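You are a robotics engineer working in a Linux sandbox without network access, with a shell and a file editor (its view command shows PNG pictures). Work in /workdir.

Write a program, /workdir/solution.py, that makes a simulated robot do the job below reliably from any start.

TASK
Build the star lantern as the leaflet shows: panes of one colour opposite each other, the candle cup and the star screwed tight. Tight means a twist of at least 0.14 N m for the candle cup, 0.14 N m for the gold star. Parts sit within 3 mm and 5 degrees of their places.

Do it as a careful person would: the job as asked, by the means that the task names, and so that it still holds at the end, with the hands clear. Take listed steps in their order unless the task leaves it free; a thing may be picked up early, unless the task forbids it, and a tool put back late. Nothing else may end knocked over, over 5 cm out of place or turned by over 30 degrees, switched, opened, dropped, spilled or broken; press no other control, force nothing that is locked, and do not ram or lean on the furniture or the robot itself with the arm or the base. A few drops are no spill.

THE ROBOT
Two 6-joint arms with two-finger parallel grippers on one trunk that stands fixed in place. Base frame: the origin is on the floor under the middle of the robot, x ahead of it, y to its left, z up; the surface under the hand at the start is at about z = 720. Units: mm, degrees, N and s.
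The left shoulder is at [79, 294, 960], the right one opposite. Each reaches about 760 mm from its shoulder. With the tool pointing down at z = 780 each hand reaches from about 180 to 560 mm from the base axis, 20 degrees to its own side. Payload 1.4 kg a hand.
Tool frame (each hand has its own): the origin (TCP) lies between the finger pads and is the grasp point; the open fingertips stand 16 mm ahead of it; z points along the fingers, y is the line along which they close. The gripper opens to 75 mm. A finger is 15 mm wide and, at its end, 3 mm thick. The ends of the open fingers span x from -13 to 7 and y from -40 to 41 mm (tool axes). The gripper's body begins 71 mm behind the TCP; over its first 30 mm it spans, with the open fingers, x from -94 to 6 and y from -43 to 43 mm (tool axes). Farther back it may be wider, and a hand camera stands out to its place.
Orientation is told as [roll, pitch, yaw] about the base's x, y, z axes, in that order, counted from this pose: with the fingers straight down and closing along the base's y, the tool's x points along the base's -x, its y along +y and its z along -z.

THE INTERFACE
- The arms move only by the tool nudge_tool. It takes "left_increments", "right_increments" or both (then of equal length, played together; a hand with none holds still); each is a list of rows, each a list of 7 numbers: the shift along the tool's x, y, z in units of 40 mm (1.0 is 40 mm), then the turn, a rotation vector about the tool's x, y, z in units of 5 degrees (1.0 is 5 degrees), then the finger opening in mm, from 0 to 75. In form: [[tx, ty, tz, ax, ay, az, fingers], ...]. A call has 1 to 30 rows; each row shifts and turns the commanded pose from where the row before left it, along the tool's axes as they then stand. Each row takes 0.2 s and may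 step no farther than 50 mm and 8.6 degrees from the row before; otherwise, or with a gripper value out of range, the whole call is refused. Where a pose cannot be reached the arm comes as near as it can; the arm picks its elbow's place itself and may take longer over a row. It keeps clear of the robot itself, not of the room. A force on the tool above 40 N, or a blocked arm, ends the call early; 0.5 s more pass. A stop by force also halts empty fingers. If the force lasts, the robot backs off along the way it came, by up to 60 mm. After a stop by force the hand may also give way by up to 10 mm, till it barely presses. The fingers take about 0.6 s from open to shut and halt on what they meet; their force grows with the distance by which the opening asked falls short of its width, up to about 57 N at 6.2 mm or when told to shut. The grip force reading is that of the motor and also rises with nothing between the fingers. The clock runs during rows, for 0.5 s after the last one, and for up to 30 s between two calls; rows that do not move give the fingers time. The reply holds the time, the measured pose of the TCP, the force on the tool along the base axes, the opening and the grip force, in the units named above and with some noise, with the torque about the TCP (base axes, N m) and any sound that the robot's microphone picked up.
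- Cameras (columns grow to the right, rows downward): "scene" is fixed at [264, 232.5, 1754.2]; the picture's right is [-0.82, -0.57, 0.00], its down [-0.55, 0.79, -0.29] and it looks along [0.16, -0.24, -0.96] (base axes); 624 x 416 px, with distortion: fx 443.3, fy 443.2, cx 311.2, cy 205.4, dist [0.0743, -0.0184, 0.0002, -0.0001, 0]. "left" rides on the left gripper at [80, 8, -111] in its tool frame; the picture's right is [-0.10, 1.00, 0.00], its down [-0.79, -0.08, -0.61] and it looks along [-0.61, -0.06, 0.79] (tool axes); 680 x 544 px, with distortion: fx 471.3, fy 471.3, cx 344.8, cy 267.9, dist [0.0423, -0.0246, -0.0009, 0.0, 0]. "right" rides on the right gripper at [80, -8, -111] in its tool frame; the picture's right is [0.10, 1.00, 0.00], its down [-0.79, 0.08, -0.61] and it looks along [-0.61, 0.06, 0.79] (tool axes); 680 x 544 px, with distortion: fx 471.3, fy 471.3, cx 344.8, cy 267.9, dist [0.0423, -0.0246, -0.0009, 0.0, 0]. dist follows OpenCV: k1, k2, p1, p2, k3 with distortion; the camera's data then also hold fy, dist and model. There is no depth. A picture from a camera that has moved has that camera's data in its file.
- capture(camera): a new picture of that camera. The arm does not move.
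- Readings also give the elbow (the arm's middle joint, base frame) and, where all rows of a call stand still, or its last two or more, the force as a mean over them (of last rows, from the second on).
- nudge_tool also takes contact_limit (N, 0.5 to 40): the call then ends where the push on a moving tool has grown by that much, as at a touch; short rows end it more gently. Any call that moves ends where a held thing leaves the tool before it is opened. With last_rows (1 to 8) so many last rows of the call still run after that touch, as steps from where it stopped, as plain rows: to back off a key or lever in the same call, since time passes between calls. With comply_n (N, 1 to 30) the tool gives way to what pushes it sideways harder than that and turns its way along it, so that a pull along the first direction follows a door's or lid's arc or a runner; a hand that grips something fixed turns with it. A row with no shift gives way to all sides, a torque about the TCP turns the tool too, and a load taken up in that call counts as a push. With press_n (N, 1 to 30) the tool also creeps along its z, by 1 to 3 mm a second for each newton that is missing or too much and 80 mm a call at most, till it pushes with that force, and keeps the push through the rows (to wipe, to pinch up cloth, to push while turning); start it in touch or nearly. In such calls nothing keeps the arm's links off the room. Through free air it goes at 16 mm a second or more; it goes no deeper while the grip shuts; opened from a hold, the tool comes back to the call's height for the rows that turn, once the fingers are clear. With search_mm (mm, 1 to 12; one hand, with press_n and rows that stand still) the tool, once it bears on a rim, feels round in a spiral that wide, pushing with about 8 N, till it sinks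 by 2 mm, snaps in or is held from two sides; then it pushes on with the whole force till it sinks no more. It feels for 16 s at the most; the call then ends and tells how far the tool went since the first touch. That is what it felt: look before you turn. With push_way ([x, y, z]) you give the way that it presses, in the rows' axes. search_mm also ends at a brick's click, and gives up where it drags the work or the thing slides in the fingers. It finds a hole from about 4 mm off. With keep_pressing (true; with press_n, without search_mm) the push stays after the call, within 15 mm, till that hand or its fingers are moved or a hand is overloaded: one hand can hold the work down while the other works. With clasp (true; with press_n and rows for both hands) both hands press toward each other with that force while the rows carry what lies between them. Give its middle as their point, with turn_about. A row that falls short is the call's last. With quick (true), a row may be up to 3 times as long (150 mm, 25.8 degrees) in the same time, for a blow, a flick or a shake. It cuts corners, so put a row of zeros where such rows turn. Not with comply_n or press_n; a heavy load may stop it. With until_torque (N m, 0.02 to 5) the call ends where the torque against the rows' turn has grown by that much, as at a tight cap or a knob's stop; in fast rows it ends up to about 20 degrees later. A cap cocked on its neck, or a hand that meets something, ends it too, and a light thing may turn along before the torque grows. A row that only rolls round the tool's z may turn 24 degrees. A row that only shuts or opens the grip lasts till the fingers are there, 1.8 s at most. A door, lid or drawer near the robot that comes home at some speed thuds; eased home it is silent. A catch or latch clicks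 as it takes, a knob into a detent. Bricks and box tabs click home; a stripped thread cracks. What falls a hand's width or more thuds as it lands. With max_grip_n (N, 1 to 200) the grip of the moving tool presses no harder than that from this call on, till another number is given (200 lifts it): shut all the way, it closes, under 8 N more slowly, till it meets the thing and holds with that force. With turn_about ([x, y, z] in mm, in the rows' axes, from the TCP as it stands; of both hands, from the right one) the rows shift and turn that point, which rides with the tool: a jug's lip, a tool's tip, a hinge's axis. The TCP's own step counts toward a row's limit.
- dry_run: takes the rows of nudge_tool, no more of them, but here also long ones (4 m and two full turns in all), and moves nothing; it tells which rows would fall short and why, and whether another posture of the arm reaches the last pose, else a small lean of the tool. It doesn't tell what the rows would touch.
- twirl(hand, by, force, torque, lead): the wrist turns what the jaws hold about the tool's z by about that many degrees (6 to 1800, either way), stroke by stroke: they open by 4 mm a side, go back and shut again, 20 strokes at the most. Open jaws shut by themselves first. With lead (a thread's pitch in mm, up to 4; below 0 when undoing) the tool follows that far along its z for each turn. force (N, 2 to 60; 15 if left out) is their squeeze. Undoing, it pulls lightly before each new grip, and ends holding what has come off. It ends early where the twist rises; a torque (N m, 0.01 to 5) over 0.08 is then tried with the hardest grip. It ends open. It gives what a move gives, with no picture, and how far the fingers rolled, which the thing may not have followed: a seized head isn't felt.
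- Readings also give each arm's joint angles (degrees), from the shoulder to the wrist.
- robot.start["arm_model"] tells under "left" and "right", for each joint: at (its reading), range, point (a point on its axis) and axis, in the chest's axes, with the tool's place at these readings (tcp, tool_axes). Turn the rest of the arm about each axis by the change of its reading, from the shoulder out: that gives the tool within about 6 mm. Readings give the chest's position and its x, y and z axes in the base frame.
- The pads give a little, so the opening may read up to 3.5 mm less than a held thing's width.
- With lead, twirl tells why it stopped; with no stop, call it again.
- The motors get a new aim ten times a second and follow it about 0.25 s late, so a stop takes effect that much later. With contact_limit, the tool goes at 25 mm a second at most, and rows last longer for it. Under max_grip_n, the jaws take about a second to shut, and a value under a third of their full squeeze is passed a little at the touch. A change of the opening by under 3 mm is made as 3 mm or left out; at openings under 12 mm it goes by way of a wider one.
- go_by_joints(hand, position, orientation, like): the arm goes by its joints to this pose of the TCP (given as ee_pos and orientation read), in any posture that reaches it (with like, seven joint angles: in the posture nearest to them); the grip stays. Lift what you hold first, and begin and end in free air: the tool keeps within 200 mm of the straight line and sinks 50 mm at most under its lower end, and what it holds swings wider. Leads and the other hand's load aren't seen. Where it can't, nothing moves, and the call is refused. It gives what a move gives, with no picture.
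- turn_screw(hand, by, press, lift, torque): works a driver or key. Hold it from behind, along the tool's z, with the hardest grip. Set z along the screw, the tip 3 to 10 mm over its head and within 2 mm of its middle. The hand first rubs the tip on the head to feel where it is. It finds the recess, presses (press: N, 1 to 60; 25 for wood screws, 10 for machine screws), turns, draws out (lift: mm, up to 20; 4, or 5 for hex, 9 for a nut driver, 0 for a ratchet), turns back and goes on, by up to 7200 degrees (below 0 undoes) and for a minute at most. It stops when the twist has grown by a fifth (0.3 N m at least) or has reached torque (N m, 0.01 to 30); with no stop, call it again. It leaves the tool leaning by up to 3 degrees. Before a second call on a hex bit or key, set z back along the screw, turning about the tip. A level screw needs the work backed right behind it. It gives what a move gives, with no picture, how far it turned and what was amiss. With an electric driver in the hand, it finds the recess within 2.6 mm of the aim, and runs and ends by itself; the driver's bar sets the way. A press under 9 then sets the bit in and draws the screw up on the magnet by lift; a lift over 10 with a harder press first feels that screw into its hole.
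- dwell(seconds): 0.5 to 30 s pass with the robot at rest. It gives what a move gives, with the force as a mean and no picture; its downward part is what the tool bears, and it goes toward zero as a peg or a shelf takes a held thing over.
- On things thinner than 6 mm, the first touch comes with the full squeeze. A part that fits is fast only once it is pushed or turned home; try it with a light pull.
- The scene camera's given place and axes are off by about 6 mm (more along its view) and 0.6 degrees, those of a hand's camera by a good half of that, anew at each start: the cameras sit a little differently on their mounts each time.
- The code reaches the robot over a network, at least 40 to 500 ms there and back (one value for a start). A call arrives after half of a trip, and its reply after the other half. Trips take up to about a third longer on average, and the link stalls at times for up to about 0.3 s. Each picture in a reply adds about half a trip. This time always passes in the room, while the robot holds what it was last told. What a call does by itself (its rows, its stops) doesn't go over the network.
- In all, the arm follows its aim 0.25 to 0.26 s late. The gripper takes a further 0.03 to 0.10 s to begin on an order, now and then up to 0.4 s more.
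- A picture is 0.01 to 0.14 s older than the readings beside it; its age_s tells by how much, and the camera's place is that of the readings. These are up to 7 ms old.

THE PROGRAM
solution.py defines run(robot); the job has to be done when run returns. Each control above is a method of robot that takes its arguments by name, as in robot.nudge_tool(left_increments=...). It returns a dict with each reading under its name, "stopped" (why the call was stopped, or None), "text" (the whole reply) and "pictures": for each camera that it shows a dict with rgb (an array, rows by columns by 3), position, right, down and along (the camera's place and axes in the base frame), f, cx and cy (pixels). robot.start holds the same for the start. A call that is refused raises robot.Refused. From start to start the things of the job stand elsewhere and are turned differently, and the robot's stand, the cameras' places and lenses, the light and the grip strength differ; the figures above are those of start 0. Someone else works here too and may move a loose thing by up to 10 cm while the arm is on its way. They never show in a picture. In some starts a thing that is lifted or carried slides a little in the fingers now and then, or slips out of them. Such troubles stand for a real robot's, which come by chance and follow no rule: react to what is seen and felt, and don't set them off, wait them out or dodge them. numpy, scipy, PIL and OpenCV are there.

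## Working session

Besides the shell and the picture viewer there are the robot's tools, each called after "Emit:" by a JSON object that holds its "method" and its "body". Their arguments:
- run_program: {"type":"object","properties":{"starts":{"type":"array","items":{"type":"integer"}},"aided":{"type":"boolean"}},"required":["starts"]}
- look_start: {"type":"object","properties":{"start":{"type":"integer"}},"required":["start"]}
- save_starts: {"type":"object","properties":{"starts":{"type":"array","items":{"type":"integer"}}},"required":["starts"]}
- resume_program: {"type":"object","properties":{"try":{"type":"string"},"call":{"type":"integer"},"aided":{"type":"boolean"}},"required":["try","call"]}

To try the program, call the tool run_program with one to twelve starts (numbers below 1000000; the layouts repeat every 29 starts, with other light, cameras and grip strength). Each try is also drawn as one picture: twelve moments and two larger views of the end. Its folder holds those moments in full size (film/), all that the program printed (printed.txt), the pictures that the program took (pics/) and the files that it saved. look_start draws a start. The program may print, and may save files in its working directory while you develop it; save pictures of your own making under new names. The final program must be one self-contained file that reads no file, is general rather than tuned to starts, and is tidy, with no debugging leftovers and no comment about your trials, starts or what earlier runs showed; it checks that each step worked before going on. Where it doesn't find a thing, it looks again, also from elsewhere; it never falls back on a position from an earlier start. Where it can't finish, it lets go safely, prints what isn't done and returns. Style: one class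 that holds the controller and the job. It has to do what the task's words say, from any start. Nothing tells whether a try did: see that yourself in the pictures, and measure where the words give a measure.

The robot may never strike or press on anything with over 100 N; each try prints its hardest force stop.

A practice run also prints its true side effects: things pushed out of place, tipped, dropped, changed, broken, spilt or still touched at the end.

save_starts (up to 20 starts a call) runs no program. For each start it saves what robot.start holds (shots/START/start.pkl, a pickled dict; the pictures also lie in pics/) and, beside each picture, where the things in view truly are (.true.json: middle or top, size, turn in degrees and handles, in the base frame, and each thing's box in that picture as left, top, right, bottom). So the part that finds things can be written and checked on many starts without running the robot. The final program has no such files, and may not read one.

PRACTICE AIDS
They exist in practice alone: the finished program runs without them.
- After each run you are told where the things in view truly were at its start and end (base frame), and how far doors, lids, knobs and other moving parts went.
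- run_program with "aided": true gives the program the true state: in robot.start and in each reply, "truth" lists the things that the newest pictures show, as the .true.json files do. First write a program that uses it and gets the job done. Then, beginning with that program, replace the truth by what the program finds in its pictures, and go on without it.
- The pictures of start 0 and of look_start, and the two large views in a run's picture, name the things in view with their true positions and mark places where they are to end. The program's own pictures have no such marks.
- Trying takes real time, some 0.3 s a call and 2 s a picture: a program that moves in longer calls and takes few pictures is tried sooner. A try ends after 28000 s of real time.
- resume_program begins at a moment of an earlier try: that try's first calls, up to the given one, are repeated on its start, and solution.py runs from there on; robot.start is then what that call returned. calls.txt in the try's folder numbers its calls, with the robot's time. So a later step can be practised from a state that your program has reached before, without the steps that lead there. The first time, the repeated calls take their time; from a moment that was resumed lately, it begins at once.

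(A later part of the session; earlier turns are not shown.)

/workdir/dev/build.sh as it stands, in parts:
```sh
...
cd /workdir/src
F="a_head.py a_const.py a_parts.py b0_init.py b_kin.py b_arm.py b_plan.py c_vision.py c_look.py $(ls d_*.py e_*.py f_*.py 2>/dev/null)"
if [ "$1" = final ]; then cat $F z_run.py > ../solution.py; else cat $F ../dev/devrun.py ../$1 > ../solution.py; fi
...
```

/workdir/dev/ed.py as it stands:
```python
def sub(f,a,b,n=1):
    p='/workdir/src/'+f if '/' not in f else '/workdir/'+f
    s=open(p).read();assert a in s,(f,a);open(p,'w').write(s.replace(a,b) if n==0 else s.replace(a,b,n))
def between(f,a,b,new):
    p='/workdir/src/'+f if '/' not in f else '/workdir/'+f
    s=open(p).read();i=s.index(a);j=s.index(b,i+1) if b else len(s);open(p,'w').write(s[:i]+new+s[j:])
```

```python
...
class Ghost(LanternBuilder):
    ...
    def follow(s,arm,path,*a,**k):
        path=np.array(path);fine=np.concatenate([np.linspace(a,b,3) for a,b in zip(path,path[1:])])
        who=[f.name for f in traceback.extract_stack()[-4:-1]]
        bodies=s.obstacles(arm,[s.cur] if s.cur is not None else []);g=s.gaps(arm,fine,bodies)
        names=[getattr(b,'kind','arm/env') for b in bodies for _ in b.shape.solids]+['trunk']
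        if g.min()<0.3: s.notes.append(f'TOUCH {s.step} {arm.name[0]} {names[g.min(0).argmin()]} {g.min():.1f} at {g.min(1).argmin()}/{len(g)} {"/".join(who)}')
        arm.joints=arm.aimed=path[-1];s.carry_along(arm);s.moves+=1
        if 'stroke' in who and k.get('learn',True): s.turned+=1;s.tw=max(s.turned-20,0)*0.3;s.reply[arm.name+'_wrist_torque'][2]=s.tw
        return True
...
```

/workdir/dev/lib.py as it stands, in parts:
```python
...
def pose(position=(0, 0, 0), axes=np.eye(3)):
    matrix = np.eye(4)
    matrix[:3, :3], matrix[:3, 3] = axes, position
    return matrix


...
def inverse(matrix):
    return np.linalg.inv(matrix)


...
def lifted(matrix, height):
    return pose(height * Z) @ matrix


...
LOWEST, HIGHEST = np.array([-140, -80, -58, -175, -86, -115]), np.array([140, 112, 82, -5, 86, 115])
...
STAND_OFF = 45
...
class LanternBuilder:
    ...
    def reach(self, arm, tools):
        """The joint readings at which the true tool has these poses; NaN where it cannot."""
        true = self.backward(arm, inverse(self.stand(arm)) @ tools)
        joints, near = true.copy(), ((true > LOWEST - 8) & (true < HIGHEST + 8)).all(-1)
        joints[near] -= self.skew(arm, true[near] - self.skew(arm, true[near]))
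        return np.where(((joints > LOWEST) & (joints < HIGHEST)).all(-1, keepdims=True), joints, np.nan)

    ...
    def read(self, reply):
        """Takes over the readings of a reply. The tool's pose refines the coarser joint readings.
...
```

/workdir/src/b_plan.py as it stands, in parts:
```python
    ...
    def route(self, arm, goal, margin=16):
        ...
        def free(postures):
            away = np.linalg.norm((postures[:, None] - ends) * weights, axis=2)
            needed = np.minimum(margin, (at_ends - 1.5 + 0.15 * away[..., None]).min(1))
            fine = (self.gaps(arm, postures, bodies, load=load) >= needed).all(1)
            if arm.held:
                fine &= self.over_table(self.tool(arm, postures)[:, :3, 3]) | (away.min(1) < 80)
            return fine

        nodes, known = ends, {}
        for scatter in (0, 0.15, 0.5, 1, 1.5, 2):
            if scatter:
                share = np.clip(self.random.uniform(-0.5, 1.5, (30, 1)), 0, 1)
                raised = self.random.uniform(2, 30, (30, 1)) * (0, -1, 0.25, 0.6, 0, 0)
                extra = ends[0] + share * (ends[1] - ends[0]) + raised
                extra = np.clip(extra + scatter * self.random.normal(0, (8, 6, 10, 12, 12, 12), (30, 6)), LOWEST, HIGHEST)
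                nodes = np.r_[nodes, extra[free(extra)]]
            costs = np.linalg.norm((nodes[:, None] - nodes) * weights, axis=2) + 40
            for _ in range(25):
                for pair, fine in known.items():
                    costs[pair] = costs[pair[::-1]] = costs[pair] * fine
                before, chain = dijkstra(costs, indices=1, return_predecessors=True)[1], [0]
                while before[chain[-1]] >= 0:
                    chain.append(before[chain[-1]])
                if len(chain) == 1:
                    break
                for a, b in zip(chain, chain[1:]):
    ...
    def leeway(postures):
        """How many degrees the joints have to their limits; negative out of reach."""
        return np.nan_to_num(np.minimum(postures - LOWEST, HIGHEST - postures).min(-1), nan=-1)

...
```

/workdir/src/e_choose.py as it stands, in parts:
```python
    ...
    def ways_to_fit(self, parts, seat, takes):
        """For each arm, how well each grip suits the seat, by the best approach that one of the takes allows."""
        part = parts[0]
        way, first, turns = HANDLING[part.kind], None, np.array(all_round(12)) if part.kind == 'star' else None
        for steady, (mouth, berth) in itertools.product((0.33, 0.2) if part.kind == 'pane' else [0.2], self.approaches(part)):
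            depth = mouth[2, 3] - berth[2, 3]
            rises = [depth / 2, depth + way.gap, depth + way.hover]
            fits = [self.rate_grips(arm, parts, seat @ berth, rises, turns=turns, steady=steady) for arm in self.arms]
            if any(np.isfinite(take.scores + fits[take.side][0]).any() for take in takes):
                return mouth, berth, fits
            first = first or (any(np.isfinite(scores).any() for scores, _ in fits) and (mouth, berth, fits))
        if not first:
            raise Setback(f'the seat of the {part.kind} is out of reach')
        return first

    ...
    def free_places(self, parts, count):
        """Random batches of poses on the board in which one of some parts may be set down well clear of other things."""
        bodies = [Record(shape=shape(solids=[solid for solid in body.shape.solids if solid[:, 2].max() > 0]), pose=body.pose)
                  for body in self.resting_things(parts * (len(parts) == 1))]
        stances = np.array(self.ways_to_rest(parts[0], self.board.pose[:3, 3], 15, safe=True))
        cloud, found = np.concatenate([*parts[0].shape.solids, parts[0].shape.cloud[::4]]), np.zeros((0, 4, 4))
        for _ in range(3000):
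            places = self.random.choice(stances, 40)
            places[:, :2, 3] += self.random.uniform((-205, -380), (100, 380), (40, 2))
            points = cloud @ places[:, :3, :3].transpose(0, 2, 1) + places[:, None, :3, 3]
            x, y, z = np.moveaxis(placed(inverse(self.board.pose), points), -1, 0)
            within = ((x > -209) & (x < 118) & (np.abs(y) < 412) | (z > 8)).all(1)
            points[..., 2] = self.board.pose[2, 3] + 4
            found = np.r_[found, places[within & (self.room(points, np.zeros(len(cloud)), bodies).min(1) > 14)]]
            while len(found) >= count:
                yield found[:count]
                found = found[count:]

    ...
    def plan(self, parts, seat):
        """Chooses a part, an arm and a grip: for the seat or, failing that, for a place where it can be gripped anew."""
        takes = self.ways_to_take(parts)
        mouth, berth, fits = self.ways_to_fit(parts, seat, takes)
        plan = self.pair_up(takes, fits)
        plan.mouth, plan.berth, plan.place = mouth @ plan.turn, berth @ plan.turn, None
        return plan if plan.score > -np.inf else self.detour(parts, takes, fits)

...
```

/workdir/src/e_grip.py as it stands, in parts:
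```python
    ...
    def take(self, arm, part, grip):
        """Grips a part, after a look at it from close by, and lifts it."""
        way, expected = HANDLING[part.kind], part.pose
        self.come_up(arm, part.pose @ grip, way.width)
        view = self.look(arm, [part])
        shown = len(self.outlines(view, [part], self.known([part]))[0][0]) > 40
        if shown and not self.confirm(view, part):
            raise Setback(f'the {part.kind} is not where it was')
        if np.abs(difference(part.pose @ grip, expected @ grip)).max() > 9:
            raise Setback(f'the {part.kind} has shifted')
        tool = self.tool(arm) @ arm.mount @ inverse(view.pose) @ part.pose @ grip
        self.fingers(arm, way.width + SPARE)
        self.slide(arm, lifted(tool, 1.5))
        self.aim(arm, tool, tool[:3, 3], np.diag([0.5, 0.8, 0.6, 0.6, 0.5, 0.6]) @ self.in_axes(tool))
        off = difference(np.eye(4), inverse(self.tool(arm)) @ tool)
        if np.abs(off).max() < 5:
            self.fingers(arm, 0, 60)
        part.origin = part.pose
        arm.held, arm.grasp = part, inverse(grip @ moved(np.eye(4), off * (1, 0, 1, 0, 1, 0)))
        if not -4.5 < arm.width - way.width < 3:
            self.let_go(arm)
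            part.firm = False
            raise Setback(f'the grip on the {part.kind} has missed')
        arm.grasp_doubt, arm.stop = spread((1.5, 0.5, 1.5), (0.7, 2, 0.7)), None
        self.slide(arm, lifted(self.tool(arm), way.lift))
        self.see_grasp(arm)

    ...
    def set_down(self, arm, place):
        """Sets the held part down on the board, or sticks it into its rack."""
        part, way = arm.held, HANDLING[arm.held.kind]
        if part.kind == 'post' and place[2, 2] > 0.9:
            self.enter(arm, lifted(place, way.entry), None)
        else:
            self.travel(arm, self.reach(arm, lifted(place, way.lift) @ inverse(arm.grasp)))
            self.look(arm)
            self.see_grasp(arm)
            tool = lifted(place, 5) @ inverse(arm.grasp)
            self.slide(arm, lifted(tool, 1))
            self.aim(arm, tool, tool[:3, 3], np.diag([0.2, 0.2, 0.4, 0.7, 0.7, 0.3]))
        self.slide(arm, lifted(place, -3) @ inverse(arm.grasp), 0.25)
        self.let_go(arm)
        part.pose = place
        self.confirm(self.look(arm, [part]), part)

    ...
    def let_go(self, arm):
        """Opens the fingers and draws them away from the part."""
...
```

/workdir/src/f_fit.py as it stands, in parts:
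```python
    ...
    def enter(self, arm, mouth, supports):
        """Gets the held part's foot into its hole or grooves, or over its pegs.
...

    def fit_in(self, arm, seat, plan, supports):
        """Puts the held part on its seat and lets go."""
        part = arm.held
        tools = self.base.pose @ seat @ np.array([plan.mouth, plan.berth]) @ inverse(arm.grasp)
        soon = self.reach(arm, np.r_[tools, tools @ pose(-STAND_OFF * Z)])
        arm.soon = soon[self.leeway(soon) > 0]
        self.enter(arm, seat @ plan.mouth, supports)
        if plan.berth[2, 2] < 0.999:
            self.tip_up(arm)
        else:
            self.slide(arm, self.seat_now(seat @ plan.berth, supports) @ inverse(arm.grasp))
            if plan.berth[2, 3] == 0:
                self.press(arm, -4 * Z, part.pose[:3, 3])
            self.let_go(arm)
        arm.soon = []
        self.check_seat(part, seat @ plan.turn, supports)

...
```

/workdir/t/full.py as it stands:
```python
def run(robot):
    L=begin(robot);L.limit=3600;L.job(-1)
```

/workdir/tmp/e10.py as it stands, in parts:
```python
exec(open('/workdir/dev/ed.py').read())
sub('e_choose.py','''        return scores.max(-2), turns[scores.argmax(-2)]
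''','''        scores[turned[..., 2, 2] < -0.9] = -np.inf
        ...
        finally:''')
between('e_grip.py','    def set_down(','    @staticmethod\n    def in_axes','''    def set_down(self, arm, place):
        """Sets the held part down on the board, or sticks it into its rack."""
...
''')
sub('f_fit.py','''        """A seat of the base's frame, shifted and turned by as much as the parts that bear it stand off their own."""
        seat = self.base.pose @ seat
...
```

```bash
cd /workdir; cat > tmp/e11.py <<'EOF'
exec(open('/workdir/dev/ed.py').read())
sub('e_choose.py','rises = [depth / 2, depth + way.gap, depth + way.hover]','rises = [*np.arange(0, depth + 1, 40), depth + way.gap, depth + way.hover]')
sub('e_choose.py','''within = ((x > -209) & (x < 118) & (np.abs(y) < 412) | (z > 8)).all(1)''','''within = (((x > -209) & (x < 118) | (z > 8)) & (np.abs(y) < 412) & (x < 130)).all(1)''')
between('b_plan.py','        nodes, known = ends, {}','            costs = np.linalg.norm((nodes','''        nodes, known, upward = ends, {}, np.array([0, -1, 0.25, 0.6, 0, 0])
        for scatter in (0, 0.15, 0.5, 1, 1.5, 2):
            if scatter:
                share = np.clip(self.random.uniform(-0.5, 1.5, (30, 1)), 0, 1)
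                extra = ends[0] + share * (ends[1] - ends[0]) + self.random.uniform(2, 30, (30, 1)) * upward
                extra = extra + scatter * self.random.normal(0, (8, 6, 10, 12, 12, 12), (30, 6))
            else:
                extra = np.concatenate([ends + rise * upward for rise in (7, 14, 22, 32)])
            extra = np.clip(extra, LOWEST, HIGHEST)
            nodes = np.r_[nodes, extra[free(extra)]]
''')
sub('b_plan.py','for _ in range(25):','for _ in range(50):')
sub('f_fit.py','''        tools = self.base.pose @ seat @ np.array([plan.mouth, plan.berth]) @ inverse(arm.grasp)
        soon = self.reach(arm, np.r_[tools, tools @ pose(-STAND_OFF * Z)])
        arm.soon = soon[self.leeway(soon) > 0]
''','''        self.claim(arm, self.base.pose @ seat @ np.array([plan.mouth, plan.berth]))
''')
sub('f_fit.py','''    def fit_in(''','''    def claim(self, arm, places):
        """Keeps the other arm out of the room that this one needs to take its part to some places and let go."""
        tools = places @ inverse(arm.grasp)
        soon = self.reach(arm, np.r_[tools, tools @ pose(-STAND_OFF * Z)])
        arm.soon = soon[self.leeway(soon) > 0]

    def fit_in(''')
sub('e_grip.py','''            self.enter(arm, lifted(place, way.entry), None)
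''','''            self.claim(arm, place[None])
            self.enter(arm, lifted(place, way.entry), None)
''')
sub('e_grip.py','''        self.let_go(arm)
        part.pose = place
''','''        self.let_go(arm)
        part.pose, arm.soon = place, []
''')
sub('dev/ghost.py',"g.min()<0.3","g.min()<-0.5")
EOF
python tmp/e11.py; dev/build.sh t/full.py; (timeout 570 python dev/ghost.py 10:1 11:1 21:1 0:1 1:1 2:1 4:1 5:1 6:1 7:1 8:1 9:1 12:1 13:1 14:1 > tmp/g0.txt 2>&1 &) ; timeout 570 python dev/ghost.py 25:1 26:1 3:1 15:1 16:1 17:1 18:1 19:1 20:1 22:1 23:1 24:1 27:1 28:1 25:2 > tmp/g1.txt 2>&1; sleep 5; cat tmp/g0.txt tmp/g1.txt | cut -c1-900
```

```text
2161 ../solution.py
10:1 27s 244 r r r r r r r l l r r r r l r r r
11:1 29s 240 r r r r r r r l l r r r r l r r l
21:1 34s 229 r r r r l l l r r r r r r l r l
0:1 19s 209 l l l l l l r r r r l r r
1:1 57s 240 r r r r l l NOROUTE ['fit_in', 'enter', 'bring'] [('board', np.float64(30.0)), ('base', np.float64(22.8))] held True over [ True  True] q [ 20.  44.  11. -44. -29.  67.] [-32.  57. -32. -81.  26.  17.] [5: Setback: no free way for the left arm] NOROUTE ['fit_in', 'enter', 'bring'] [('board', np.float64(30.0)), ('base', np.float64(22.8))] held True over [ True  True] q [ 20.  44.  11. -44. -29.  67.] [-32.  57. -32. -81.  26.  17.] [5: Setback: no free way for the left arm] NOROUTE ['fit_in', 'enter', 'bring'] [('board', np.float64(30.0)), ('base', np.float64(22.8))] held True over [ True  True] q [ 20.  44.  11. -44. -29.  67.] [-32.  57. -32. -81.  26.  17.] [5: Setback: no free way for the left arm] NOROUTE ['fit_in', 'enter', 'bring'] [('board', np.float64(30.0)), ('base', np.float64(22.8))] held True over [ True  True] q [ 20.  44.  11. -44. -29.  67.] [-32.  57. -32. -81
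2:1 21s 208 r l l l l l l r r r l r r
4:1 21s 237 r r r l l r r r r r r r l r r r
5:1 19s 209 r r r l l l r r r r l r l
6:1 24s 236 r r r l l r l l r r r r l r r r
7:1 19s 217 r r r l l l r r r r l l r r
8:1 29s 230 r r r l l l l r r r r r l l r r
9:1 21s 210 l l l l l l r r r r l r r
12:1 19s 207 r r l l l l r r r r l r r
13:1 27s 222 r r r r r l l r r r r l l r l
14:1 19s 209 l l l l l l r r r r l r r
25:1 27s 245 l l l l l r l l r r r r l l r r r
26:1 19s 234 r r r r r r r r r r r r l r r r
3:1 19s 210 l l l l l l l r l r l r r
15:1 21s 231 l r r r r l l l r r r r l l r r
16:1 19s 214 r r r l l l r r r r l l r r
17:1 37s 233 r r r l l r r r r r r r l r r r
18:1 28s 237 r r r r r r r r r r r r r l r r l
19:1 21s 214 r r r l l l r r r r l l r r
20:1 23s 235 r r r r r r l l r r r r l r r r
22:1 21s 207 r r r l l l r r r r l r r
23:1 47s 74 l r r l l NOROUTE ['fit_in', 'enter', 'bring'] [('board', np.float64(30.0)), ('base', np.float64(22.8))] held True over [ True  True] q [ 21.  44.  14. -44. -27.  65.] [-33.  57. -30. -81.  27.  16.] [5: Setback: no free way for the left arm] NOROUTE ['fit_in', 'enter', 'bring'] [('board', np.float64(30.0)), ('base', np.float64(22.8))] held True over [ True  True] q [ 21.  44.  14. -44. -27.  65.] [-33.  57. -30. -81.  27.  16.] [5: Setback: no free way for the left arm] NOROUTE ['fit_in', 'enter', 'bring'] [('board', np.float64(30.0)), ('base', np.float64(22.8))] held True over [ True  True] q [ 21.  44.  14. -44. -27.  65.] [-33.  57. -30. -81.  27.  16.] [5: Setback: no free way for the left arm] NOROUTE ['fit_in', 'enter', 'bring'] [('board', np.float64(30.0)), ('base', np.float64(22.8))] held True over [ True  True] q [ 21.  44.  14. -44. -27.  65.] [-33.  57. -30. -81. 
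24:1 31s 242 r r r r l l r r l r r r r l r r l
27:1 21s 207 r r r l l l r r r r l r l
28:1 22s 234 r r r r r r r r r r r r l r r r
25:2 27s 239 l l l l l r l l r r r r l r l r
```

```bash
cd /workdir; ls; wc -l src/*; cat dev/build.sh; cat t/full.py; cat src/b_plan.py
```

```text
__pycache__
dev
pics
runs
shots
solution.py
src
start0
t
tmp
    62 src/a_const.py
   139 src/a_head.py
   128 src/a_parts.py
    32 src/b0_init.py
   184 src/b_arm.py
    45 src/b_kin.py
   147 src/b_plan.py
   265 src/c_look.py
   219 src/c_vision.py
    78 src/d_survey.py
   163 src/e_choose.py
   143 src/e_grip.py
   208 src/f_fit.py
    80 src/f_screw.py
   109 src/f_steps.py
     4 src/z_run.py
  2006 total
#!/bin/bash
# usage: build.sh script.py  (dev build)   |  build.sh final
cd /workdir/src
F="a_head.py a_const.py a_parts.py b0_init.py b_kin.py b_arm.py b_plan.py c_vision.py c_look.py $(ls d_*.py e_*.py f_*.py 2>/dev/null)"
if [ "$1" = final ]; then cat $F z_run.py > ../solution.py; else cat $F ../dev/devrun.py ../$1 > ../solution.py; fi
cat $F ../dev/devrun.py > ../dev/lib.py
python -m py_compile ../solution.py && wc -l ../solution.py
def run(robot):
    L=begin(robot);L.limit=3600;L.job(-1)

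    # ---------------------------------------------------------------- keeping clear

    def arm_bodies(self, arm, blur, joints=None, opening=None):
        frames = self.true_links(arm, joints)
        half = (arm.width if opening is None else opening) / 2
        return ([Record(shape=form, pose=frames[n], blur=blur) for n, form in LINK_SHAPES.items()]
                + [Record(shape=form, pose=frames[4] @ pose(sign * half * Y), blur=blur / 2)
                   for sign, form in FINGERS.items()])

    def other(self, arm):
        return self.arms[arm is self.arms[0]]

    def obstacles(self, arm, ignore=(), partner=True):
        """The solids that an arm has to avoid."""
        surroundings = [Record(shape=SURROUNDINGS, pose=self.board.pose)]
        return self.known([arm.held, *ignore]) + surroundings + (self.arm_bodies(self.other(arm), 12) if partner else [])

    @staticmethod
    def room(points, radii, bodies):
        """For each row of balls, the least distance to each of the bodies' solids, up to 30."""
        planes, boxes = solids_of(bodies)
        grown = np.concatenate([np.full(len(body.shape.boxes), getattr(body, 'blur', 0)) for body in bodies])[:, None]
        low, high = (boxes.min(1) - grown).astype(np.float32), (boxes.max(1) + grown).astype(np.float32)
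        near = np.flatnonzero((low < points.max((0, 1)) + 70).all(1) & (high > points.min((0, 1)) - 70).all(1))
        rough = points.astype(np.float32)[..., None]
        apart = sum(np.maximum(np.maximum(low[near, n] - rough[:, :, n], rough[:, :, n] - high[near, n]), 0) ** 2
                    for n in range(3))
        row, ball, solid = np.nonzero(apart < ((radii + 30) ** 2)[:, None])
        boxed, solid = np.sqrt(apart[row, ball, solid]), near[solid]
        beyond = (np.einsum('nkd,nd->nk', planes[solid, :, :3], points[row, ball]) - planes[solid, :, 3]).max(1, initial=-99)
        least = np.full((len(points), len(planes)), 30.0)
        np.minimum.at(least, (row, solid), np.where(boxed > 0, np.maximum(beyond, boxed), beyond) - radii[ball])
        return least

    def gaps(self, arm, postures, bodies, opening=None, load=None):
        """How far the arm, with its load (points in the tool's frame), stays from each solid and from the trunk."""
        finger = FINGER_BALLS + (0, (arm.width if opening is None else opening) / 2, 0, 0)
        groups = [*LINK_BALLS.items(), (4, finger), (4, finger * (1, -1, 1, 1))]
        if load is not None:
            groups.append((4, np.c_[load, np.zeros(len(load))]))
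        radii, least = np.concatenate([balls[:, 3] for _, balls in groups]), []
        for chunk in np.array_split(postures, len(postures) // 40 + 1):
            frames = self.true_links(arm, chunk)
            points = np.concatenate([balls[:, :3] @ frames[n, :, :3, :3].transpose(0, 2, 1) + frames[n, :, None, :3, 3]
                                     for n, balls in groups], 1)
            trunk = (np.hypot(points[..., 0], np.maximum(np.abs(points[..., 1]) - 330, 0)) - radii - 150
                     + np.maximum(points[..., 2] - radii - 1020, 0))
            least.append(np.c_[self.room(points, radii, bodies), trunk.min(1)])
        return np.concatenate(least)

    def clearance(self, arm, postures, bodies, opening=None, load=None):
        return self.gaps(arm, postures, bodies, opening, load).min(1)

    @staticmethod
    def load_of(arm):
        return placed(arm.grasp, arm.held.shape.cloud) if arm.held else None

    def route(self, arm, goal, margin=16):
        """A joint path to a posture that keeps clear of everything, or None."""
        bodies, load = self.obstacles(arm), self.load_of(arm)
        ends = np.array([arm.joints, goal])
        at_ends, weights = self.gaps(arm, ends, bodies, load=load), np.array([9, 9, 7, 4, 3, 2])
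        if at_ends[1].min() < -2:
            return None
        at_ends = np.minimum(at_ends, at_ends.min(1, keepdims=True).clip(7))

        def free(postures):
            away = np.linalg.norm((postures[:, None] - ends) * weights, axis=2)
            needed = np.minimum(margin, (at_ends - 1.5 + 0.15 * away[..., None]).min(1))
            fine = (self.gaps(arm, postures, bodies, load=load) >= needed).all(1)
            if arm.held:
                fine &= self.over_table(self.tool(arm, postures)[:, :3, 3]) | (away.min(1) < 80)
            return fine

        nodes, known, upward = ends, {}, np.array([0, -1, 0.25, 0.6, 0, 0])
        for scatter in (0, 0.15, 0.5, 1, 1.5, 2):
            if scatter:
                share = np.clip(self.random.uniform(-0.5, 1.5, (30, 1)), 0, 1)
                extra = ends[0] + share * (ends[1] - ends[0]) + self.random.uniform(2, 30, (30, 1)) * upward
                extra = extra + scatter * self.random.normal(0, (8, 6, 10, 12, 12, 12), (30, 6))
            else:
                extra = np.concatenate([ends + rise * upward for rise in (7, 14, 22, 32)])
            extra = np.clip(extra, LOWEST, HIGHEST)
            nodes = np.r_[nodes, extra[free(extra)]]
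            costs = np.linalg.norm((nodes[:, None] - nodes) * weights, axis=2) + 40
            for _ in range(50):
                for pair, fine in known.items():
                    costs[pair] = costs[pair[::-1]] = costs[pair] * fine
                before, chain = dijkstra(costs, indices=1, return_predecessors=True)[1], [0]
                while before[chain[-1]] >= 0:
                    chain.append(before[chain[-1]])
                if len(chain) == 1:
                    break
                for a, b in zip(chain, chain[1:]):
                    if (a, b) not in known:
                        known[a, b] = free(np.linspace(nodes[a], nodes[b], int(costs[a, b] / 18) + 1)).all()
                    if not known[a, b]:
                        break
                else:
                    return nodes[chain]
        return None

    def over_table(self, points):
        local = placed(inverse(self.board.pose), points)
        return (local[..., 0] > -262) & (np.abs(local[..., 1]) < 470)

    def travel(self, arm, goal, path=None):
        """Takes the arm to a posture through free air. If the other arm is in the way, that one gives way."""
        other = self.other(arm)
        if np.isnan(goal).any():
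            raise Setback(f'a goal of the {arm.name} arm is out of reach')
        if self.clearance(arm, goal[None], self.arm_bodies(other, 12), load=self.load_of(arm))[0] < 15:
            self.travel(other, other.home)
        for _ in range(3):
            self.anchor(arm)
            path = self.route(arm, goal) if path is None else path
            if path is None and not other.held and np.abs(other.joints - other.home).max() > 5:
                self.travel(other, other.home)
                path = self.route(arm, goal)
            path = self.route(arm, goal, margin=7) if path is None else path
            if path is None:
                raise Setback(f'no free way for the {arm.name} arm')
            done = self.follow(arm, np.concatenate([np.linspace(a, b, 8) for a, b in zip(path, path[1:])]))
            self.check_hold(arm)
            if done and not arm.adrift and np.abs(arm.joints - goal).max() < 3:
                return
            path = None
        raise Setback(f'the {arm.name} arm does not get to its goal')

    @staticmethod
    def leeway(postures):
        """How many degrees the joints have to their limits; negative out of reach."""
        return np.nan_to_num(np.minimum(postures - LOWEST, HIGHEST - postures).min(-1), nan=-1)

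    def straight(self, arm, start, end, count=8):
        """The postures along a straight move of the tool; NaN where it leaves the reach."""
        change = difference(end, start)
        return self.reach(arm, np.array([moved(start, share * change) for share in np.linspace(0, 1, count)]))

    def slide(self, arm, goal, speed=0.4, push=None):
        """Moves the tool straight to a pose, as far as it can reach."""
        path = self.straight(arm, self.tool(arm), goal, 12)
        path = [arm.joints, *path[1:][np.isfinite(path[1:]).all(1)]]
        done = len(path) > 1 and self.follow(arm, path, speed, False, push)
        self.check_hold(arm)
        return done
```

```bash
cd /workdir; cat src/a_head.py src/a_const.py src/a_parts.py src/b0_init.py src/b_kin.py
```

```text
"""Builds the star lantern with two soft arms, guided by edge models fitted to camera pictures.

Units are mm, degrees, N and s. Poses are 4x4 matrices. Every part has its origin at the middle of its foot.
"""
import itertools
from functools import partial
from types import SimpleNamespace as Record

import cv2
import numpy as np
from numpy.lib.stride_tricks import sliding_window_view
from scipy.sparse.csgraph import dijkstra
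from scipy.spatial import ConvexHull
from scipy.spatial.transform import Rotation

cv2.setNumThreads(1)

X, Y, Z = np.eye(3)
DOWN = np.diag([-1.0, 1.0, -1.0])
SQUARE = np.array([(1, 1), (-1, 1), (-1, -1), (1, -1)], float)


def unit(vectors):
    return vectors / np.maximum(np.linalg.norm(vectors, axis=-1, keepdims=True), 1e-9)


def rotation(vector):
    return cv2.Rodrigues(np.radians(np.asarray(vector, float)))[0]


def pose(position=(0, 0, 0), axes=np.eye(3)):
    matrix = np.eye(4)
    matrix[:3, :3], matrix[:3, 3] = axes, position
    return matrix


def spun(angle, axis=Z):
    return pose(axes=rotation(angle * np.asarray(axis, float)))


def inverse(matrix):
    return np.linalg.inv(matrix)


def placed(matrix, points):
    return np.asarray(points, float) @ matrix[:3, :3].T + matrix[:3, 3]


def difference(new, old):
    """The shift and the turn, in base axes, that take one pose to another."""
    relative = new[:3, :3] @ old[:3, :3].T
    return np.r_[new[:3, 3] - old[:3, 3], np.degrees(cv2.Rodrigues(relative)[0].ravel())]


def moved(matrix, change):
    change = np.r_[change, np.zeros(6 - len(change))]
    return pose(matrix[:3, 3] + change[:3], rotation(change[3:]) @ matrix[:3, :3])


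def lifted(matrix, height):
    return pose(height * Z) @ matrix


def held_at(position, yaw, tilt, side=0):
    """A tool pose: fingers down, tipped forward by tilt and then swung round by yaw."""
    return pose(position, rotation(yaw * Z) @ rotation(-tilt * Y) @ rotation(side * X) @ DOWN)


def ramp(values, low, high):
    return np.clip((values - low) / (high - low), 0, 1)


def spread(shift, turn):
    return np.diag(np.r_[np.ones(3) * shift, np.ones(3) * turn] ** 2)


def rectangle(x0, x1, y0, y1, z):
    return np.array([(x1, y1, z), (x0, y1, z), (x0, y0, z), (x1, y0, z)], float)


def square(half, z, x=0, y=0):
    return rectangle(x - half, x + half, y - half, y + half, z)


def circle(radius, z, count=20):
    angles = np.arange(count) * 2 * np.pi / count
    return np.c_[radius * np.cos(angles), radius * np.sin(angles), np.full(count, z)]


def loop(corners):
    return list(zip(corners, np.roll(corners, -1, axis=0)))


def cage(bottom, top):
    return loop(bottom) + loop(top) + list(zip(bottom, top))


def block(x0, x1, y0, y1, z0, z1):
    return np.r_[rectangle(x0, x1, y0, y1, z0), rectangle(x0, x1, y0, y1, z1)]


def pillar(half, z0, z1, x=0, y=0):
    return np.r_[square(half, z0, x, y), square(half, z1, x, y)]


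def drum(radius, z0, z1):
    return np.r_[circle(radius, z0, 10), circle(radius, z1, 10)]


def faces(corners):
    """Fourteen planes (normal, distance), some perhaps repeated, that bound the convex hull of some corners."""
    planes = ConvexHull(corners).equations * [1, 1, 1, -1]
    return np.resize(planes[np.unique(planes.round(2) + 0.0, axis=0, return_index=True)[1]], (14, 4))


def filling(corners):
    """The corners of a convex solid and a coarse grid of points in it."""
    ticks = [np.linspace(low, high, int((high - low) / 15) + 2) for low, high in zip(corners.min(0), corners.max(0))]
    grid, planes = np.stack(np.meshgrid(*ticks), -1).reshape(-1, 3), faces(corners)
    return np.r_[corners, grid[(grid @ planes[:, :3].T - planes[:, 3]).max(1) < 0.5]]


def shape(edges=(), solids=(), rods=(), **more):
    """Edges and round walls (radius, foot, top) show in pictures; convex solids hide and obstruct."""
    boxes = [block(*np.c_[solid.min(0), solid.max(0)].ravel()) for solid in solids]
    cloud = np.concatenate([filling(solid) for solid in solids]) if 'colour' in more else None
    return Record(edges=np.array(edges, float).reshape(-1, 2, 3), rods=rods, boxes=np.reshape(boxes, (-1, 8, 3)),
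                  planes=np.reshape([faces(solid) for solid in solids], (-1, 14, 4)), solids=solids, cloud=cloud, **more)


def solids_of(bodies):
    """The planes and bounding corners of some bodies' solids in the base frame, widened by each body's blur."""
    planes, boxes = [], []
    for body in bodies:
        normals = body.shape.planes[..., :3] @ body.pose[:3, :3].T
        distances = body.shape.planes[..., 3] + normals @ body.pose[:3, 3] + getattr(body, 'blur', 0)
        planes.append(np.dstack([normals, distances]))
        boxes.append(placed(body.pose, body.shape.boxes))
    return np.concatenate(planes), np.concatenate(boxes)


# The arm: each joint's plane of turning and its offset from the joint before, and the tool on the last one.
HINGES = [(0, 1), (2, 0), (2, 0), (2, 0), (1, 2), (0, 1)]
LINKS = np.array([(0, 0, 0), (20, 0, 0), (0, 0, 264), (245, 0, 60), (0, 0, -74), (0, 0, 0)], float)
FLANGE = pose((-44, 0, -166.35), DOWN)
LOWEST, HIGHEST = np.array([-140, -80, -58, -175, -86, -115]), np.array([140, 112, 82, -5, 86, 115])
FRICTION, LOAD_FRICTION = np.array([0.52, 0.05, 0.5, 0.62, 0.72, 0.8]), np.array([0, 1.5, 0.55, 0.5, 0.6, 0])
BACKLASH, THROW = np.array([0.065, 0.02, 0.02, 0.02, 0.03, 0.03]), np.array([0.25, 360, 360, 360, 360, 360])
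SAG = np.array([0, 0.2, 0.15, 0.07, 0.35, 0])
STIFFNESS = np.radians([80e3, 80e3, 80e3, 12e3, 12e3, 12e3])

# How far the true arm may be from its readings: stand, joint offsets, sag under load, play under load, free play.
ARM_DOUBT = np.array([11, 8, 3, 0.2, 0.2, 0.4, 0.8, 0.8, 1.0, 2.2, 2.2, 2.2, 0, 0.5, 0.5, 0.6, 0.5, 0.2,
                      0, 0, 0, 0.3, 0.4, 0.3, 0.15, 0.1, 0.1, 0.2, 0.3, 0.35])

# A finger's outline as its own camera sees it, with y counted from the finger's inner face.
FINGER_OUTLINE = np.array([(9.3, 24.1, -56.5), (8.6, 15.8, -34.5), (8.1, 7.6, -13.7), (8, 5.1, 0.7), (7.8, 3, 13.5),
                           (7.8, 0.2, 12.5), (-2.6, 0.2, 12.7), (-13.9, 0.3, 1.1), (-24.5, 0.8, -11.4),
                           (-41.9, 2.1, -30.7)])
# Its cross sections: z, far edge x, thickness.
FINGER_SECTIONS = np.array([(14, -3, 3), (-14, -27, 8), (-35, -48, 16), (-60, -88, 26), (-70, -88, 27)], float)


def finger_shape(sign):
    cuts = [rectangle(far, 8.5, 0, sign * thickness, z) for z, far, thickness in FINGER_SECTIONS]
    return shape(solids=[np.r_[a, b] for a, b in zip(cuts, cuts[1:])])


def finger_balls():
    """Balls (x, y, z, radius) that fill a finger."""
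    balls = []
    for z in (12.5, 7, 1, -6, -14, -23, -33, -45, -58):
        far, thickness = (np.interp(-z, -FINGER_SECTIONS[:, 0], FINGER_SECTIONS[:, n]) for n in (1, 2))
        radius = thickness / 2
        count = int((8.5 - far) / (thickness + 4)) + 2
        balls += [(x, radius, z, radius) for x in np.linspace(8.5 - radius, far + radius, count)]
    return np.array(balls)


FINGERS = {sign: finger_shape(sign) for sign in (-1, 1)}
FINGER_BALLS = finger_balls()
PALM = shape(solids=[block(-94, 10, -66, 66, -101, -62)])

# Solids and balls of the links, by the frame that they ride on: shoulder, elbow, wrist pitch, tool.
LINK_SHAPES = {
    0: shape(solids=[block(-45, 45, -42, 42, -40, 310)]),
    1: shape(solids=[block(-20, 275, -32, 32, 25, 95)]),
    2: shape(solids=[block(-32, 70, -34, 34, -40, 32), block(30, 102, -30, 30, -104, -40)]),
    4: shape(solids=[block(-94, 10, -45, 45, -101, -61), drum(30, -196, -101) + (-44, 0, 0),
                     block(-20, 100, -10, 10, -132, -118), block(72, 106, -24, 24, -140, -104)]),
}
LINK_BALLS = {
    1: np.array([(x, 0, 60, 46) for x in range(0, 241, 40)], float),
    2: np.array([(0, 0, 0, 48), (40, 0, -20, 42), (55, 0, -74, 39), (80, 0, -74, 39)], float),
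    4: np.array([(x, y, -83, 20) for x in (-76, -53, -31, -9) for y in (-27, 0, 27)]
                + [(-44, 0, z, 32) for z in (-115, -140, -166)] + [(x, 0, -125, 10) for x in (0, 20, 40, 60)]
                + [(88, y, -121, 22) for y in (-6, 6)], float),
}

STAND_OFF = 45
SPARE = 16


def board_shape():
    """The board with its racks, holders and corner brackets. Its origin lies under the middle of the base."""
    racks = [block(-148, -112, 176, 404, 0, 13.7), block(-175, -65, -400.3, -209.3, 0, 19.9)]
    edges = loop(rectangle(-214.8, 124.8, -419.8, 419.8, 0))
    edges += [edge for rack in racks for edge in cage(rack[:4], rack[4:])]
    edges += [edge for radius in (12.5, 18.1) for edge in loop(circle(radius, 7) + (-159.8, -139.8, 0))]
    solids = racks + [drum(18, 0, 7) + (-160, -140, 0), pillar(2.5, 0, 6, -80, -140), block(-215, 125, -420, 420, -9, 0)]
    for signs in SQUARE:
        corners = np.array([(66, 36), (75.7, 36), (75.7, 75.7), (36, 75.7), (36, 66)]) * signs
        top = np.c_[corners, np.full(5, 7.7)]
        edges += loop(top)[:4] + loop(top * (1, 1, 0))[:4]
        solids += [block(top[2, 0], end[0], top[2, 1], end[1], 0, 8) for end in top[::4]]
    return shape(edges, solids)


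def plate_edges(hole):
    holes = [edge for corner in 50 * SQUARE for z in (0.3, 17.7) for edge in loop(square(hole, z, *corner))]
    return cage(square(64.9, 0.3), square(64.9, 17.7)) + holes


def post_shape():
    """A post with tenons at both ends and grooves in its -x and +y faces."""
    edges = cage(square(9.9, 14), square(9.9, 142)) + cage(square(5, 1), square(5, 155))
    for side in (-2.05, 2.05):
        edges += [((-9.9, side, 14), (-9.9, side, 142)), ((side, 9.9, 14), (side, 9.9, 142))]
    return shape(edges, [pillar(9.9, 14, 142), pillar(5, 0.5, 155.5)], colour='post', middle=78)


def star_shape():
    angles, radii = np.arange(10) * np.pi / 5, np.tile([22, 9.5], 5)
    rim, hubs = np.c_[radii * np.sin(angles), 0 * angles, 33 + radii * np.cos(angles)], [(0, 5, 33), (0, -5, 33)]
    edges = loop(rim) + loop(circle(12.9, 1.2)) + loop(circle(12.9, 14.8))
    edges += [(corner, hub) for corner in rim[::2] for hub in hubs]
    points = [np.r_[rim[[n - 1, n, n + 1]], hubs] for n in range(0, 10, 2)]
    return shape(edges, [drum(13, 0.5, 15.5)] + points, [(12.9, 1.2, 14.8)], colour='brass', middle=22)


def pane_shape(seated=False):
    """A pane. Once it is seated, only its top shows well."""
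    corners = block(-44, 44, -1.45, 1.45, 0, 127)
    return shape(loop(corners[4:]) if seated else cage(corners[:4], corners[4:]), [corners], colour='glass', middle=63.5)


SHAPES = {
    'board': board_shape(),
    'base': shape(plate_edges(5.5) + loop(circle(3, 27, 8)), [pillar(64.9, 0, 17.7), drum(3, 17, 27)], [(3, 18, 27)],
                  colour='wood', middle=9),
    'cup': shape(loop(circle(16, 0.2)) + loop(circle(16, 29.8)) + loop(circle(13, 29.8)), [drum(16, 0, 29.8)],
                 [(16, 0, 30)], colour='brass', middle=15),
    'candle': shape(loop(circle(11, 0)) + loop(circle(11, 68.5)), [drum(11, 0, 68.5), drum(7, 68, 72), drum(1, 72, 80)],
                    [(11, 0, 68.5)], colour='wax', middle=36),
    'post': post_shape(),
    'pane': pane_shape(),
    'seated pane': pane_shape(True),
    'frame': shape(plate_edges(5.8) + cage(square(35.2, 0.3), square(35.2, 17.7)),
                   [placed(spun(90 * n), block(35.2, 64.9, -64.9, 64.9, 0.3, 17.7)) for n in range(4)],
                   colour='wood', middle=9),
    'roof': shape(cage(square(72.4, 12), square(14.9, 47)) + cage(square(14.9, 47), square(14.9, 69))[4:]
                  + loop(circle(3, 77.5, 8)),
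                  [np.r_[square(72.4, 10), square(72.4, 12), square(14.9, 47)], pillar(14.9, 47, 69),
                   pillar(34, 0, 10), drum(3, 69, 77.5)], [(3, 69, 77.5)], colour='tin', middle=30),
    'star': star_shape(),
}

# Room to keep out of, in the board's frame: the table, the leaflet behind the board and what lies beside it.
SURROUNDINGS = shape(solids=[block(-900, 600, -1200, 1200, -200, -9), block(-20, 500, -800, -445, -9, 135),
                             np.r_[rectangle(138, 600, -330, 330, -9), rectangle(215, 600, -330, 330, 300)]])

POST_RACK = [pose((-130, 200 + 60 * n, 0)) for n in range(4)]
PANE_RACK = [pose((-120, -225 - 52 * n, 0)) @ spun(1.9, X) for n in range(4)]


def handling(kind, width, spots, yaws, tilts, turns, best_tilt, backs=(0,), lift=30, gap=5, hover=22, falls=(), **more):
    """The grips on a part (tool poses in its frame), how handy each is, and the turns that leave the part alike."""
    planes = solids_of([Record(shape=PALM, pose=np.eye(4), blur=3)] + [
        Record(shape=form, pose=pose(sign * (width / 2 + 1.5) * Y)) for sign, form in FINGERS.items()])[0]
    grips, merits = [], []
    for spot, yaw, tilt, back in itertools.product(spots, yaws, tilts, backs):
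        grip = held_at(spot, yaw, tilt) @ pose(-back * Z)
        points = placed(inverse(grip), SHAPES[kind].cloud)
        if (planes[..., :3] @ points.T - planes[..., 3:]).max(1).min() > 0:
            grips.append(grip)
            merits.append(-abs(tilt - best_tilt) / 150 - 0.05 * spots.index(spot) - 0.03 * back)
    return Record(width=width, grips=np.array(grips), merits=np.array(merits), turns=np.array(turns), lift=lift, gap=gap,
                  hover=hover, falls=list(falls), **more)


def all_round(count):
    return [spun(360 * n / count) for n in range(count)]


def heights(*values):
    return [(0, 0, value) for value in values]


# The lift clears a part's rack, the entry is how far above its seat a part first meets the lantern, and the
# slack (shifts and turns in its own axes) is how far it may be off there. The part is brought to the hover and
# lined up at the gap, both counted from there. The stances are the ways in which it comes to rest: its tip,
# its roll and the height of its middle. The falls are further stances, after a drop or on the board's edge.
HANDLING = {
    'cup': handling('cup', 32, heights(21, 25), [0], range(-40, 131, 5), all_round(24), 35, weight=0.4, entry=9,
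                    slack=(0.5, 0.5, 2.5, 1.2, 1.2, 30), stances=[(0, 0, 15)], falls=[(90, 0, 16)]),
    'candle': handling('candle', 22, heights(52, 58), [0], range(-40, 91, 10), all_round(24), 35, (0, 6), weight=0.25,
                       entry=16, slack=(0.8, 0.8, 2.5, 2, 2, 30), stances=[(0, 0, 36)], falls=[(90, 0, 11)]),
    'post': handling('post', 20, heights(112, 128, 95), range(0, 360, 90), range(-90, 91, 10),
                     [np.eye(4), pose(156 * Z) @ spun(180, unit(Y - X))], 35, (0, 8), weight=0.3, lift=34, entry=14,
                     slack=(0.65, 0.65, 2.5, 1.2, 1.2, 1.5), stances=[(90, 0, 10), (90, 180, 10)]),
    'pane': handling('pane', 3, [(x, 0, z) for z in (112, 119) for x in (0, 15, -15)], [0], range(-90, 96, 5), all_round(2),
                     60, weight=0.4, lift=40, entry=128, gap=19, hover=28, slack=(0.8, 0.45, 2.5, 1.2, 0.8, 0.4), stances=[]),
    'frame': handling('frame', 30, [(x, y, z) for z in (17, 20) for x in (0, 10, -10) for y in (50, -50)], [0],
                      range(-40, 61, 10), all_round(4), 30, weight=1.0, entry=14, gap=6,
                      slack=(0.65, 0.65, 2.5, 0.8, 0.8, 0.5), stances=[(0, 0, 9)]),
    'roof': handling('roof', 30, heights(62, 66), [0], range(-50, 101, 5), all_round(4), 35, weight=1.5, entry=10, gap=6,
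                     slack=(0.6, 0.6, 2.5, 1, 1, 0.8), stances=[(0, 0, 30)]),
    'star': handling('star', 26, heights(12, 17, 6), (0, 60, 75, 90, 105, 120), range(-140, 151, 10), all_round(2), 80, (0, 5, 9),
                     weight=0.3, entry=9, slack=(0.5, 0.5, 2.5, 1.2, 1.2, 30), stances=[(0, 0, 22), (105, 11, 9.8)],
                     falls=[(105, -11, 9.8), (90, 10, 8), (90, -10, 8), (110, 25, 12), (110, -25, 12)]),
}

# Where each part belongs in the base's frame. Posts and panes are given by the turn about the base's middle.
SEATS = {'cup': pose(18 * Z), 'candle': pose(32 * Z), 'post': pose((50, -50, 4)), 'pane': pose((0, 50, 18)),
         'frame': pose(146 * Z), 'roof': pose(154 * Z), 'star': pose(223 * Z)}

# The parts that are screwed on: the heights and tilts of the grips that may turn them, and the push that steadies them.
TURNING_SQUEEZE, TIGHT = 28, 0.22
THREADED = {'cup': Record(grips=[(23, 35), (23, 45), (24, 53), (23, 20)], push=2), 'star': Record(grips=[(12.5, 80), (13, 88)], push=4)}


class Setback(Exception):
    """A step has gone wrong and has to be begun again."""


class LanternBuilder:
    """Drives the robot through the steps of the leaflet."""

    def __init__(self, robot):
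        self.robot = robot
        self.random = np.random.default_rng(0)
        self.arms = [self.arm_of('left', 1), self.arm_of('right', -1)]
        self.things, self.greys, self.unrest = [], {}, 0
        self.board = self.base = self.scene_pose = None
        self.read(robot.start)
        for arm in self.arms:
            self.find_mount(arm, self.view_of(robot.start['pictures'][arm.name], arm.name))

    def arm_of(self, name, side):
        points = np.array(self.robot.start['arm_model'][name]['point']) + self.robot.start['chest position']
        return Record(name=name, side=side, foot=np.r_[points[0, :2], points[1, 2]], joints=np.zeros(6), motors=np.zeros(6),
                      home=np.array([38.0 * side, -12, 14, -28, 0, 0]), opening=75, squeeze=15, held=None, grasp=None,
                      grasp_doubt=None, aimed=None, soon=[], stop=None, adrift=False,
                      errors=np.zeros(30), doubt=np.diag(ARM_DOUBT ** 2), mount=None, mount_score=-1, lens=None,
                      wear=np.ones(6), bias=np.zeros(6), kick=np.tile([1.4, 1.15, 1.15, 1.1, 1.2, 1.15], (2, 1)))

    def add(self, kind, where=None):
        part = Record(kind=kind, shape=SHAPES[kind], colour=getattr(SHAPES[kind], 'colour', None), pose=where, guess=where,
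                      spread=spread(1, 1), firm=where is not None, origin=where, seat=None, riders=[], carrier=None)
        self.things.append(part)
        return part

    # ---------------------------------------------------------------- kinematics
    # Joint angles are counted alike for both arms: azimuth, three pitches, wrist yaw and wrist roll.

    @staticmethod
    def links(arm, joints):
        """The frames at shoulder, elbow, wrist pitch, wrist centre and tool, for any number of postures."""
        angles = np.radians(joints)
        frames, here = [], pose(arm.foot)
        for angle, (a, b), offset in zip(np.moveaxis(angles, -1, 0), HINGES, LINKS):
            step = np.tile(np.eye(4), np.shape(angle) + (1, 1))
            step[..., a, a] = step[..., b, b] = np.cos(angle)
            step[..., b, a], step[..., a, b], step[..., :3, 3] = np.sin(angle), -np.sin(angle), offset
            here = here @ step
            frames.append(here)
        return np.array(frames[1:5] + [here @ FLANGE])

    def forward(self, arm, joints):
        return self.links(arm, joints)[-1]

    @staticmethod
    def backward(arm, tools):
        """The joint angles of tool poses; NaN where they are out of reach."""
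        wrist = tools @ inverse(FLANGE)
        x, y, z = np.moveaxis(wrist[..., :3, 3] - arm.foot, -1, 0)
        azimuth = np.arctan2(y, x)
        cos, sin = np.cos(azimuth)[..., None], np.sin(azimuth)[..., None]
        out, side = cos * wrist[..., 0, :3] + sin * wrist[..., 1, :3], cos * wrist[..., 1, :3] - sin * wrist[..., 0, :3]
        pitch = np.arctan2(out[..., 2], wrist[..., 2, 2])
        out, up = np.hypot(x, y) - LINKS[1][0] - LINKS[4][2] * np.sin(pitch), z - LINKS[4][2] * np.cos(pitch)
        upper, fore = LINKS[2][2], np.linalg.norm(LINKS[3])
        bend = (out ** 2 + up ** 2 - upper ** 2 - fore ** 2) / (2 * upper * fore)
        bend = np.arccos(np.where(np.abs(bend) < 1, bend, np.nan))
        shoulder = np.arctan2(out, up) - np.arctan2(fore * np.sin(bend), upper + fore * np.cos(bend))
        elbow = bend - np.arctan2(LINKS[3][0], LINKS[3][2])
        wrist_pitch = (pitch - shoulder - elbow + 1.5 * np.pi) % (2 * np.pi) - 1.5 * np.pi
        return np.degrees(np.stack([azimuth, shoulder, elbow, wrist_pitch, -np.arcsin(np.clip(side[..., 2], -1, 1)),
                                    np.arctan2(side[..., 0], side[..., 1])], -1))

    def jacobian(self, arm, joints, point):
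        """How a point that rides on the tool shifts and turns per degree of each joint."""
        shoulder, elbow, pitch, centre, tool = self.links(arm, joints)
        axes = np.array([Z, shoulder[:3, 1], elbow[:3, 1], pitch[:3, 1], centre[:3, 0], centre[:3, 2]])
        origins = np.array([arm.foot, shoulder[:3, 3], elbow[:3, 3], pitch[:3, 3], centre[:3, 3], centre[:3, 3]])
        return np.c_[np.radians(np.cross(axes, point - origins)), axes].T
```

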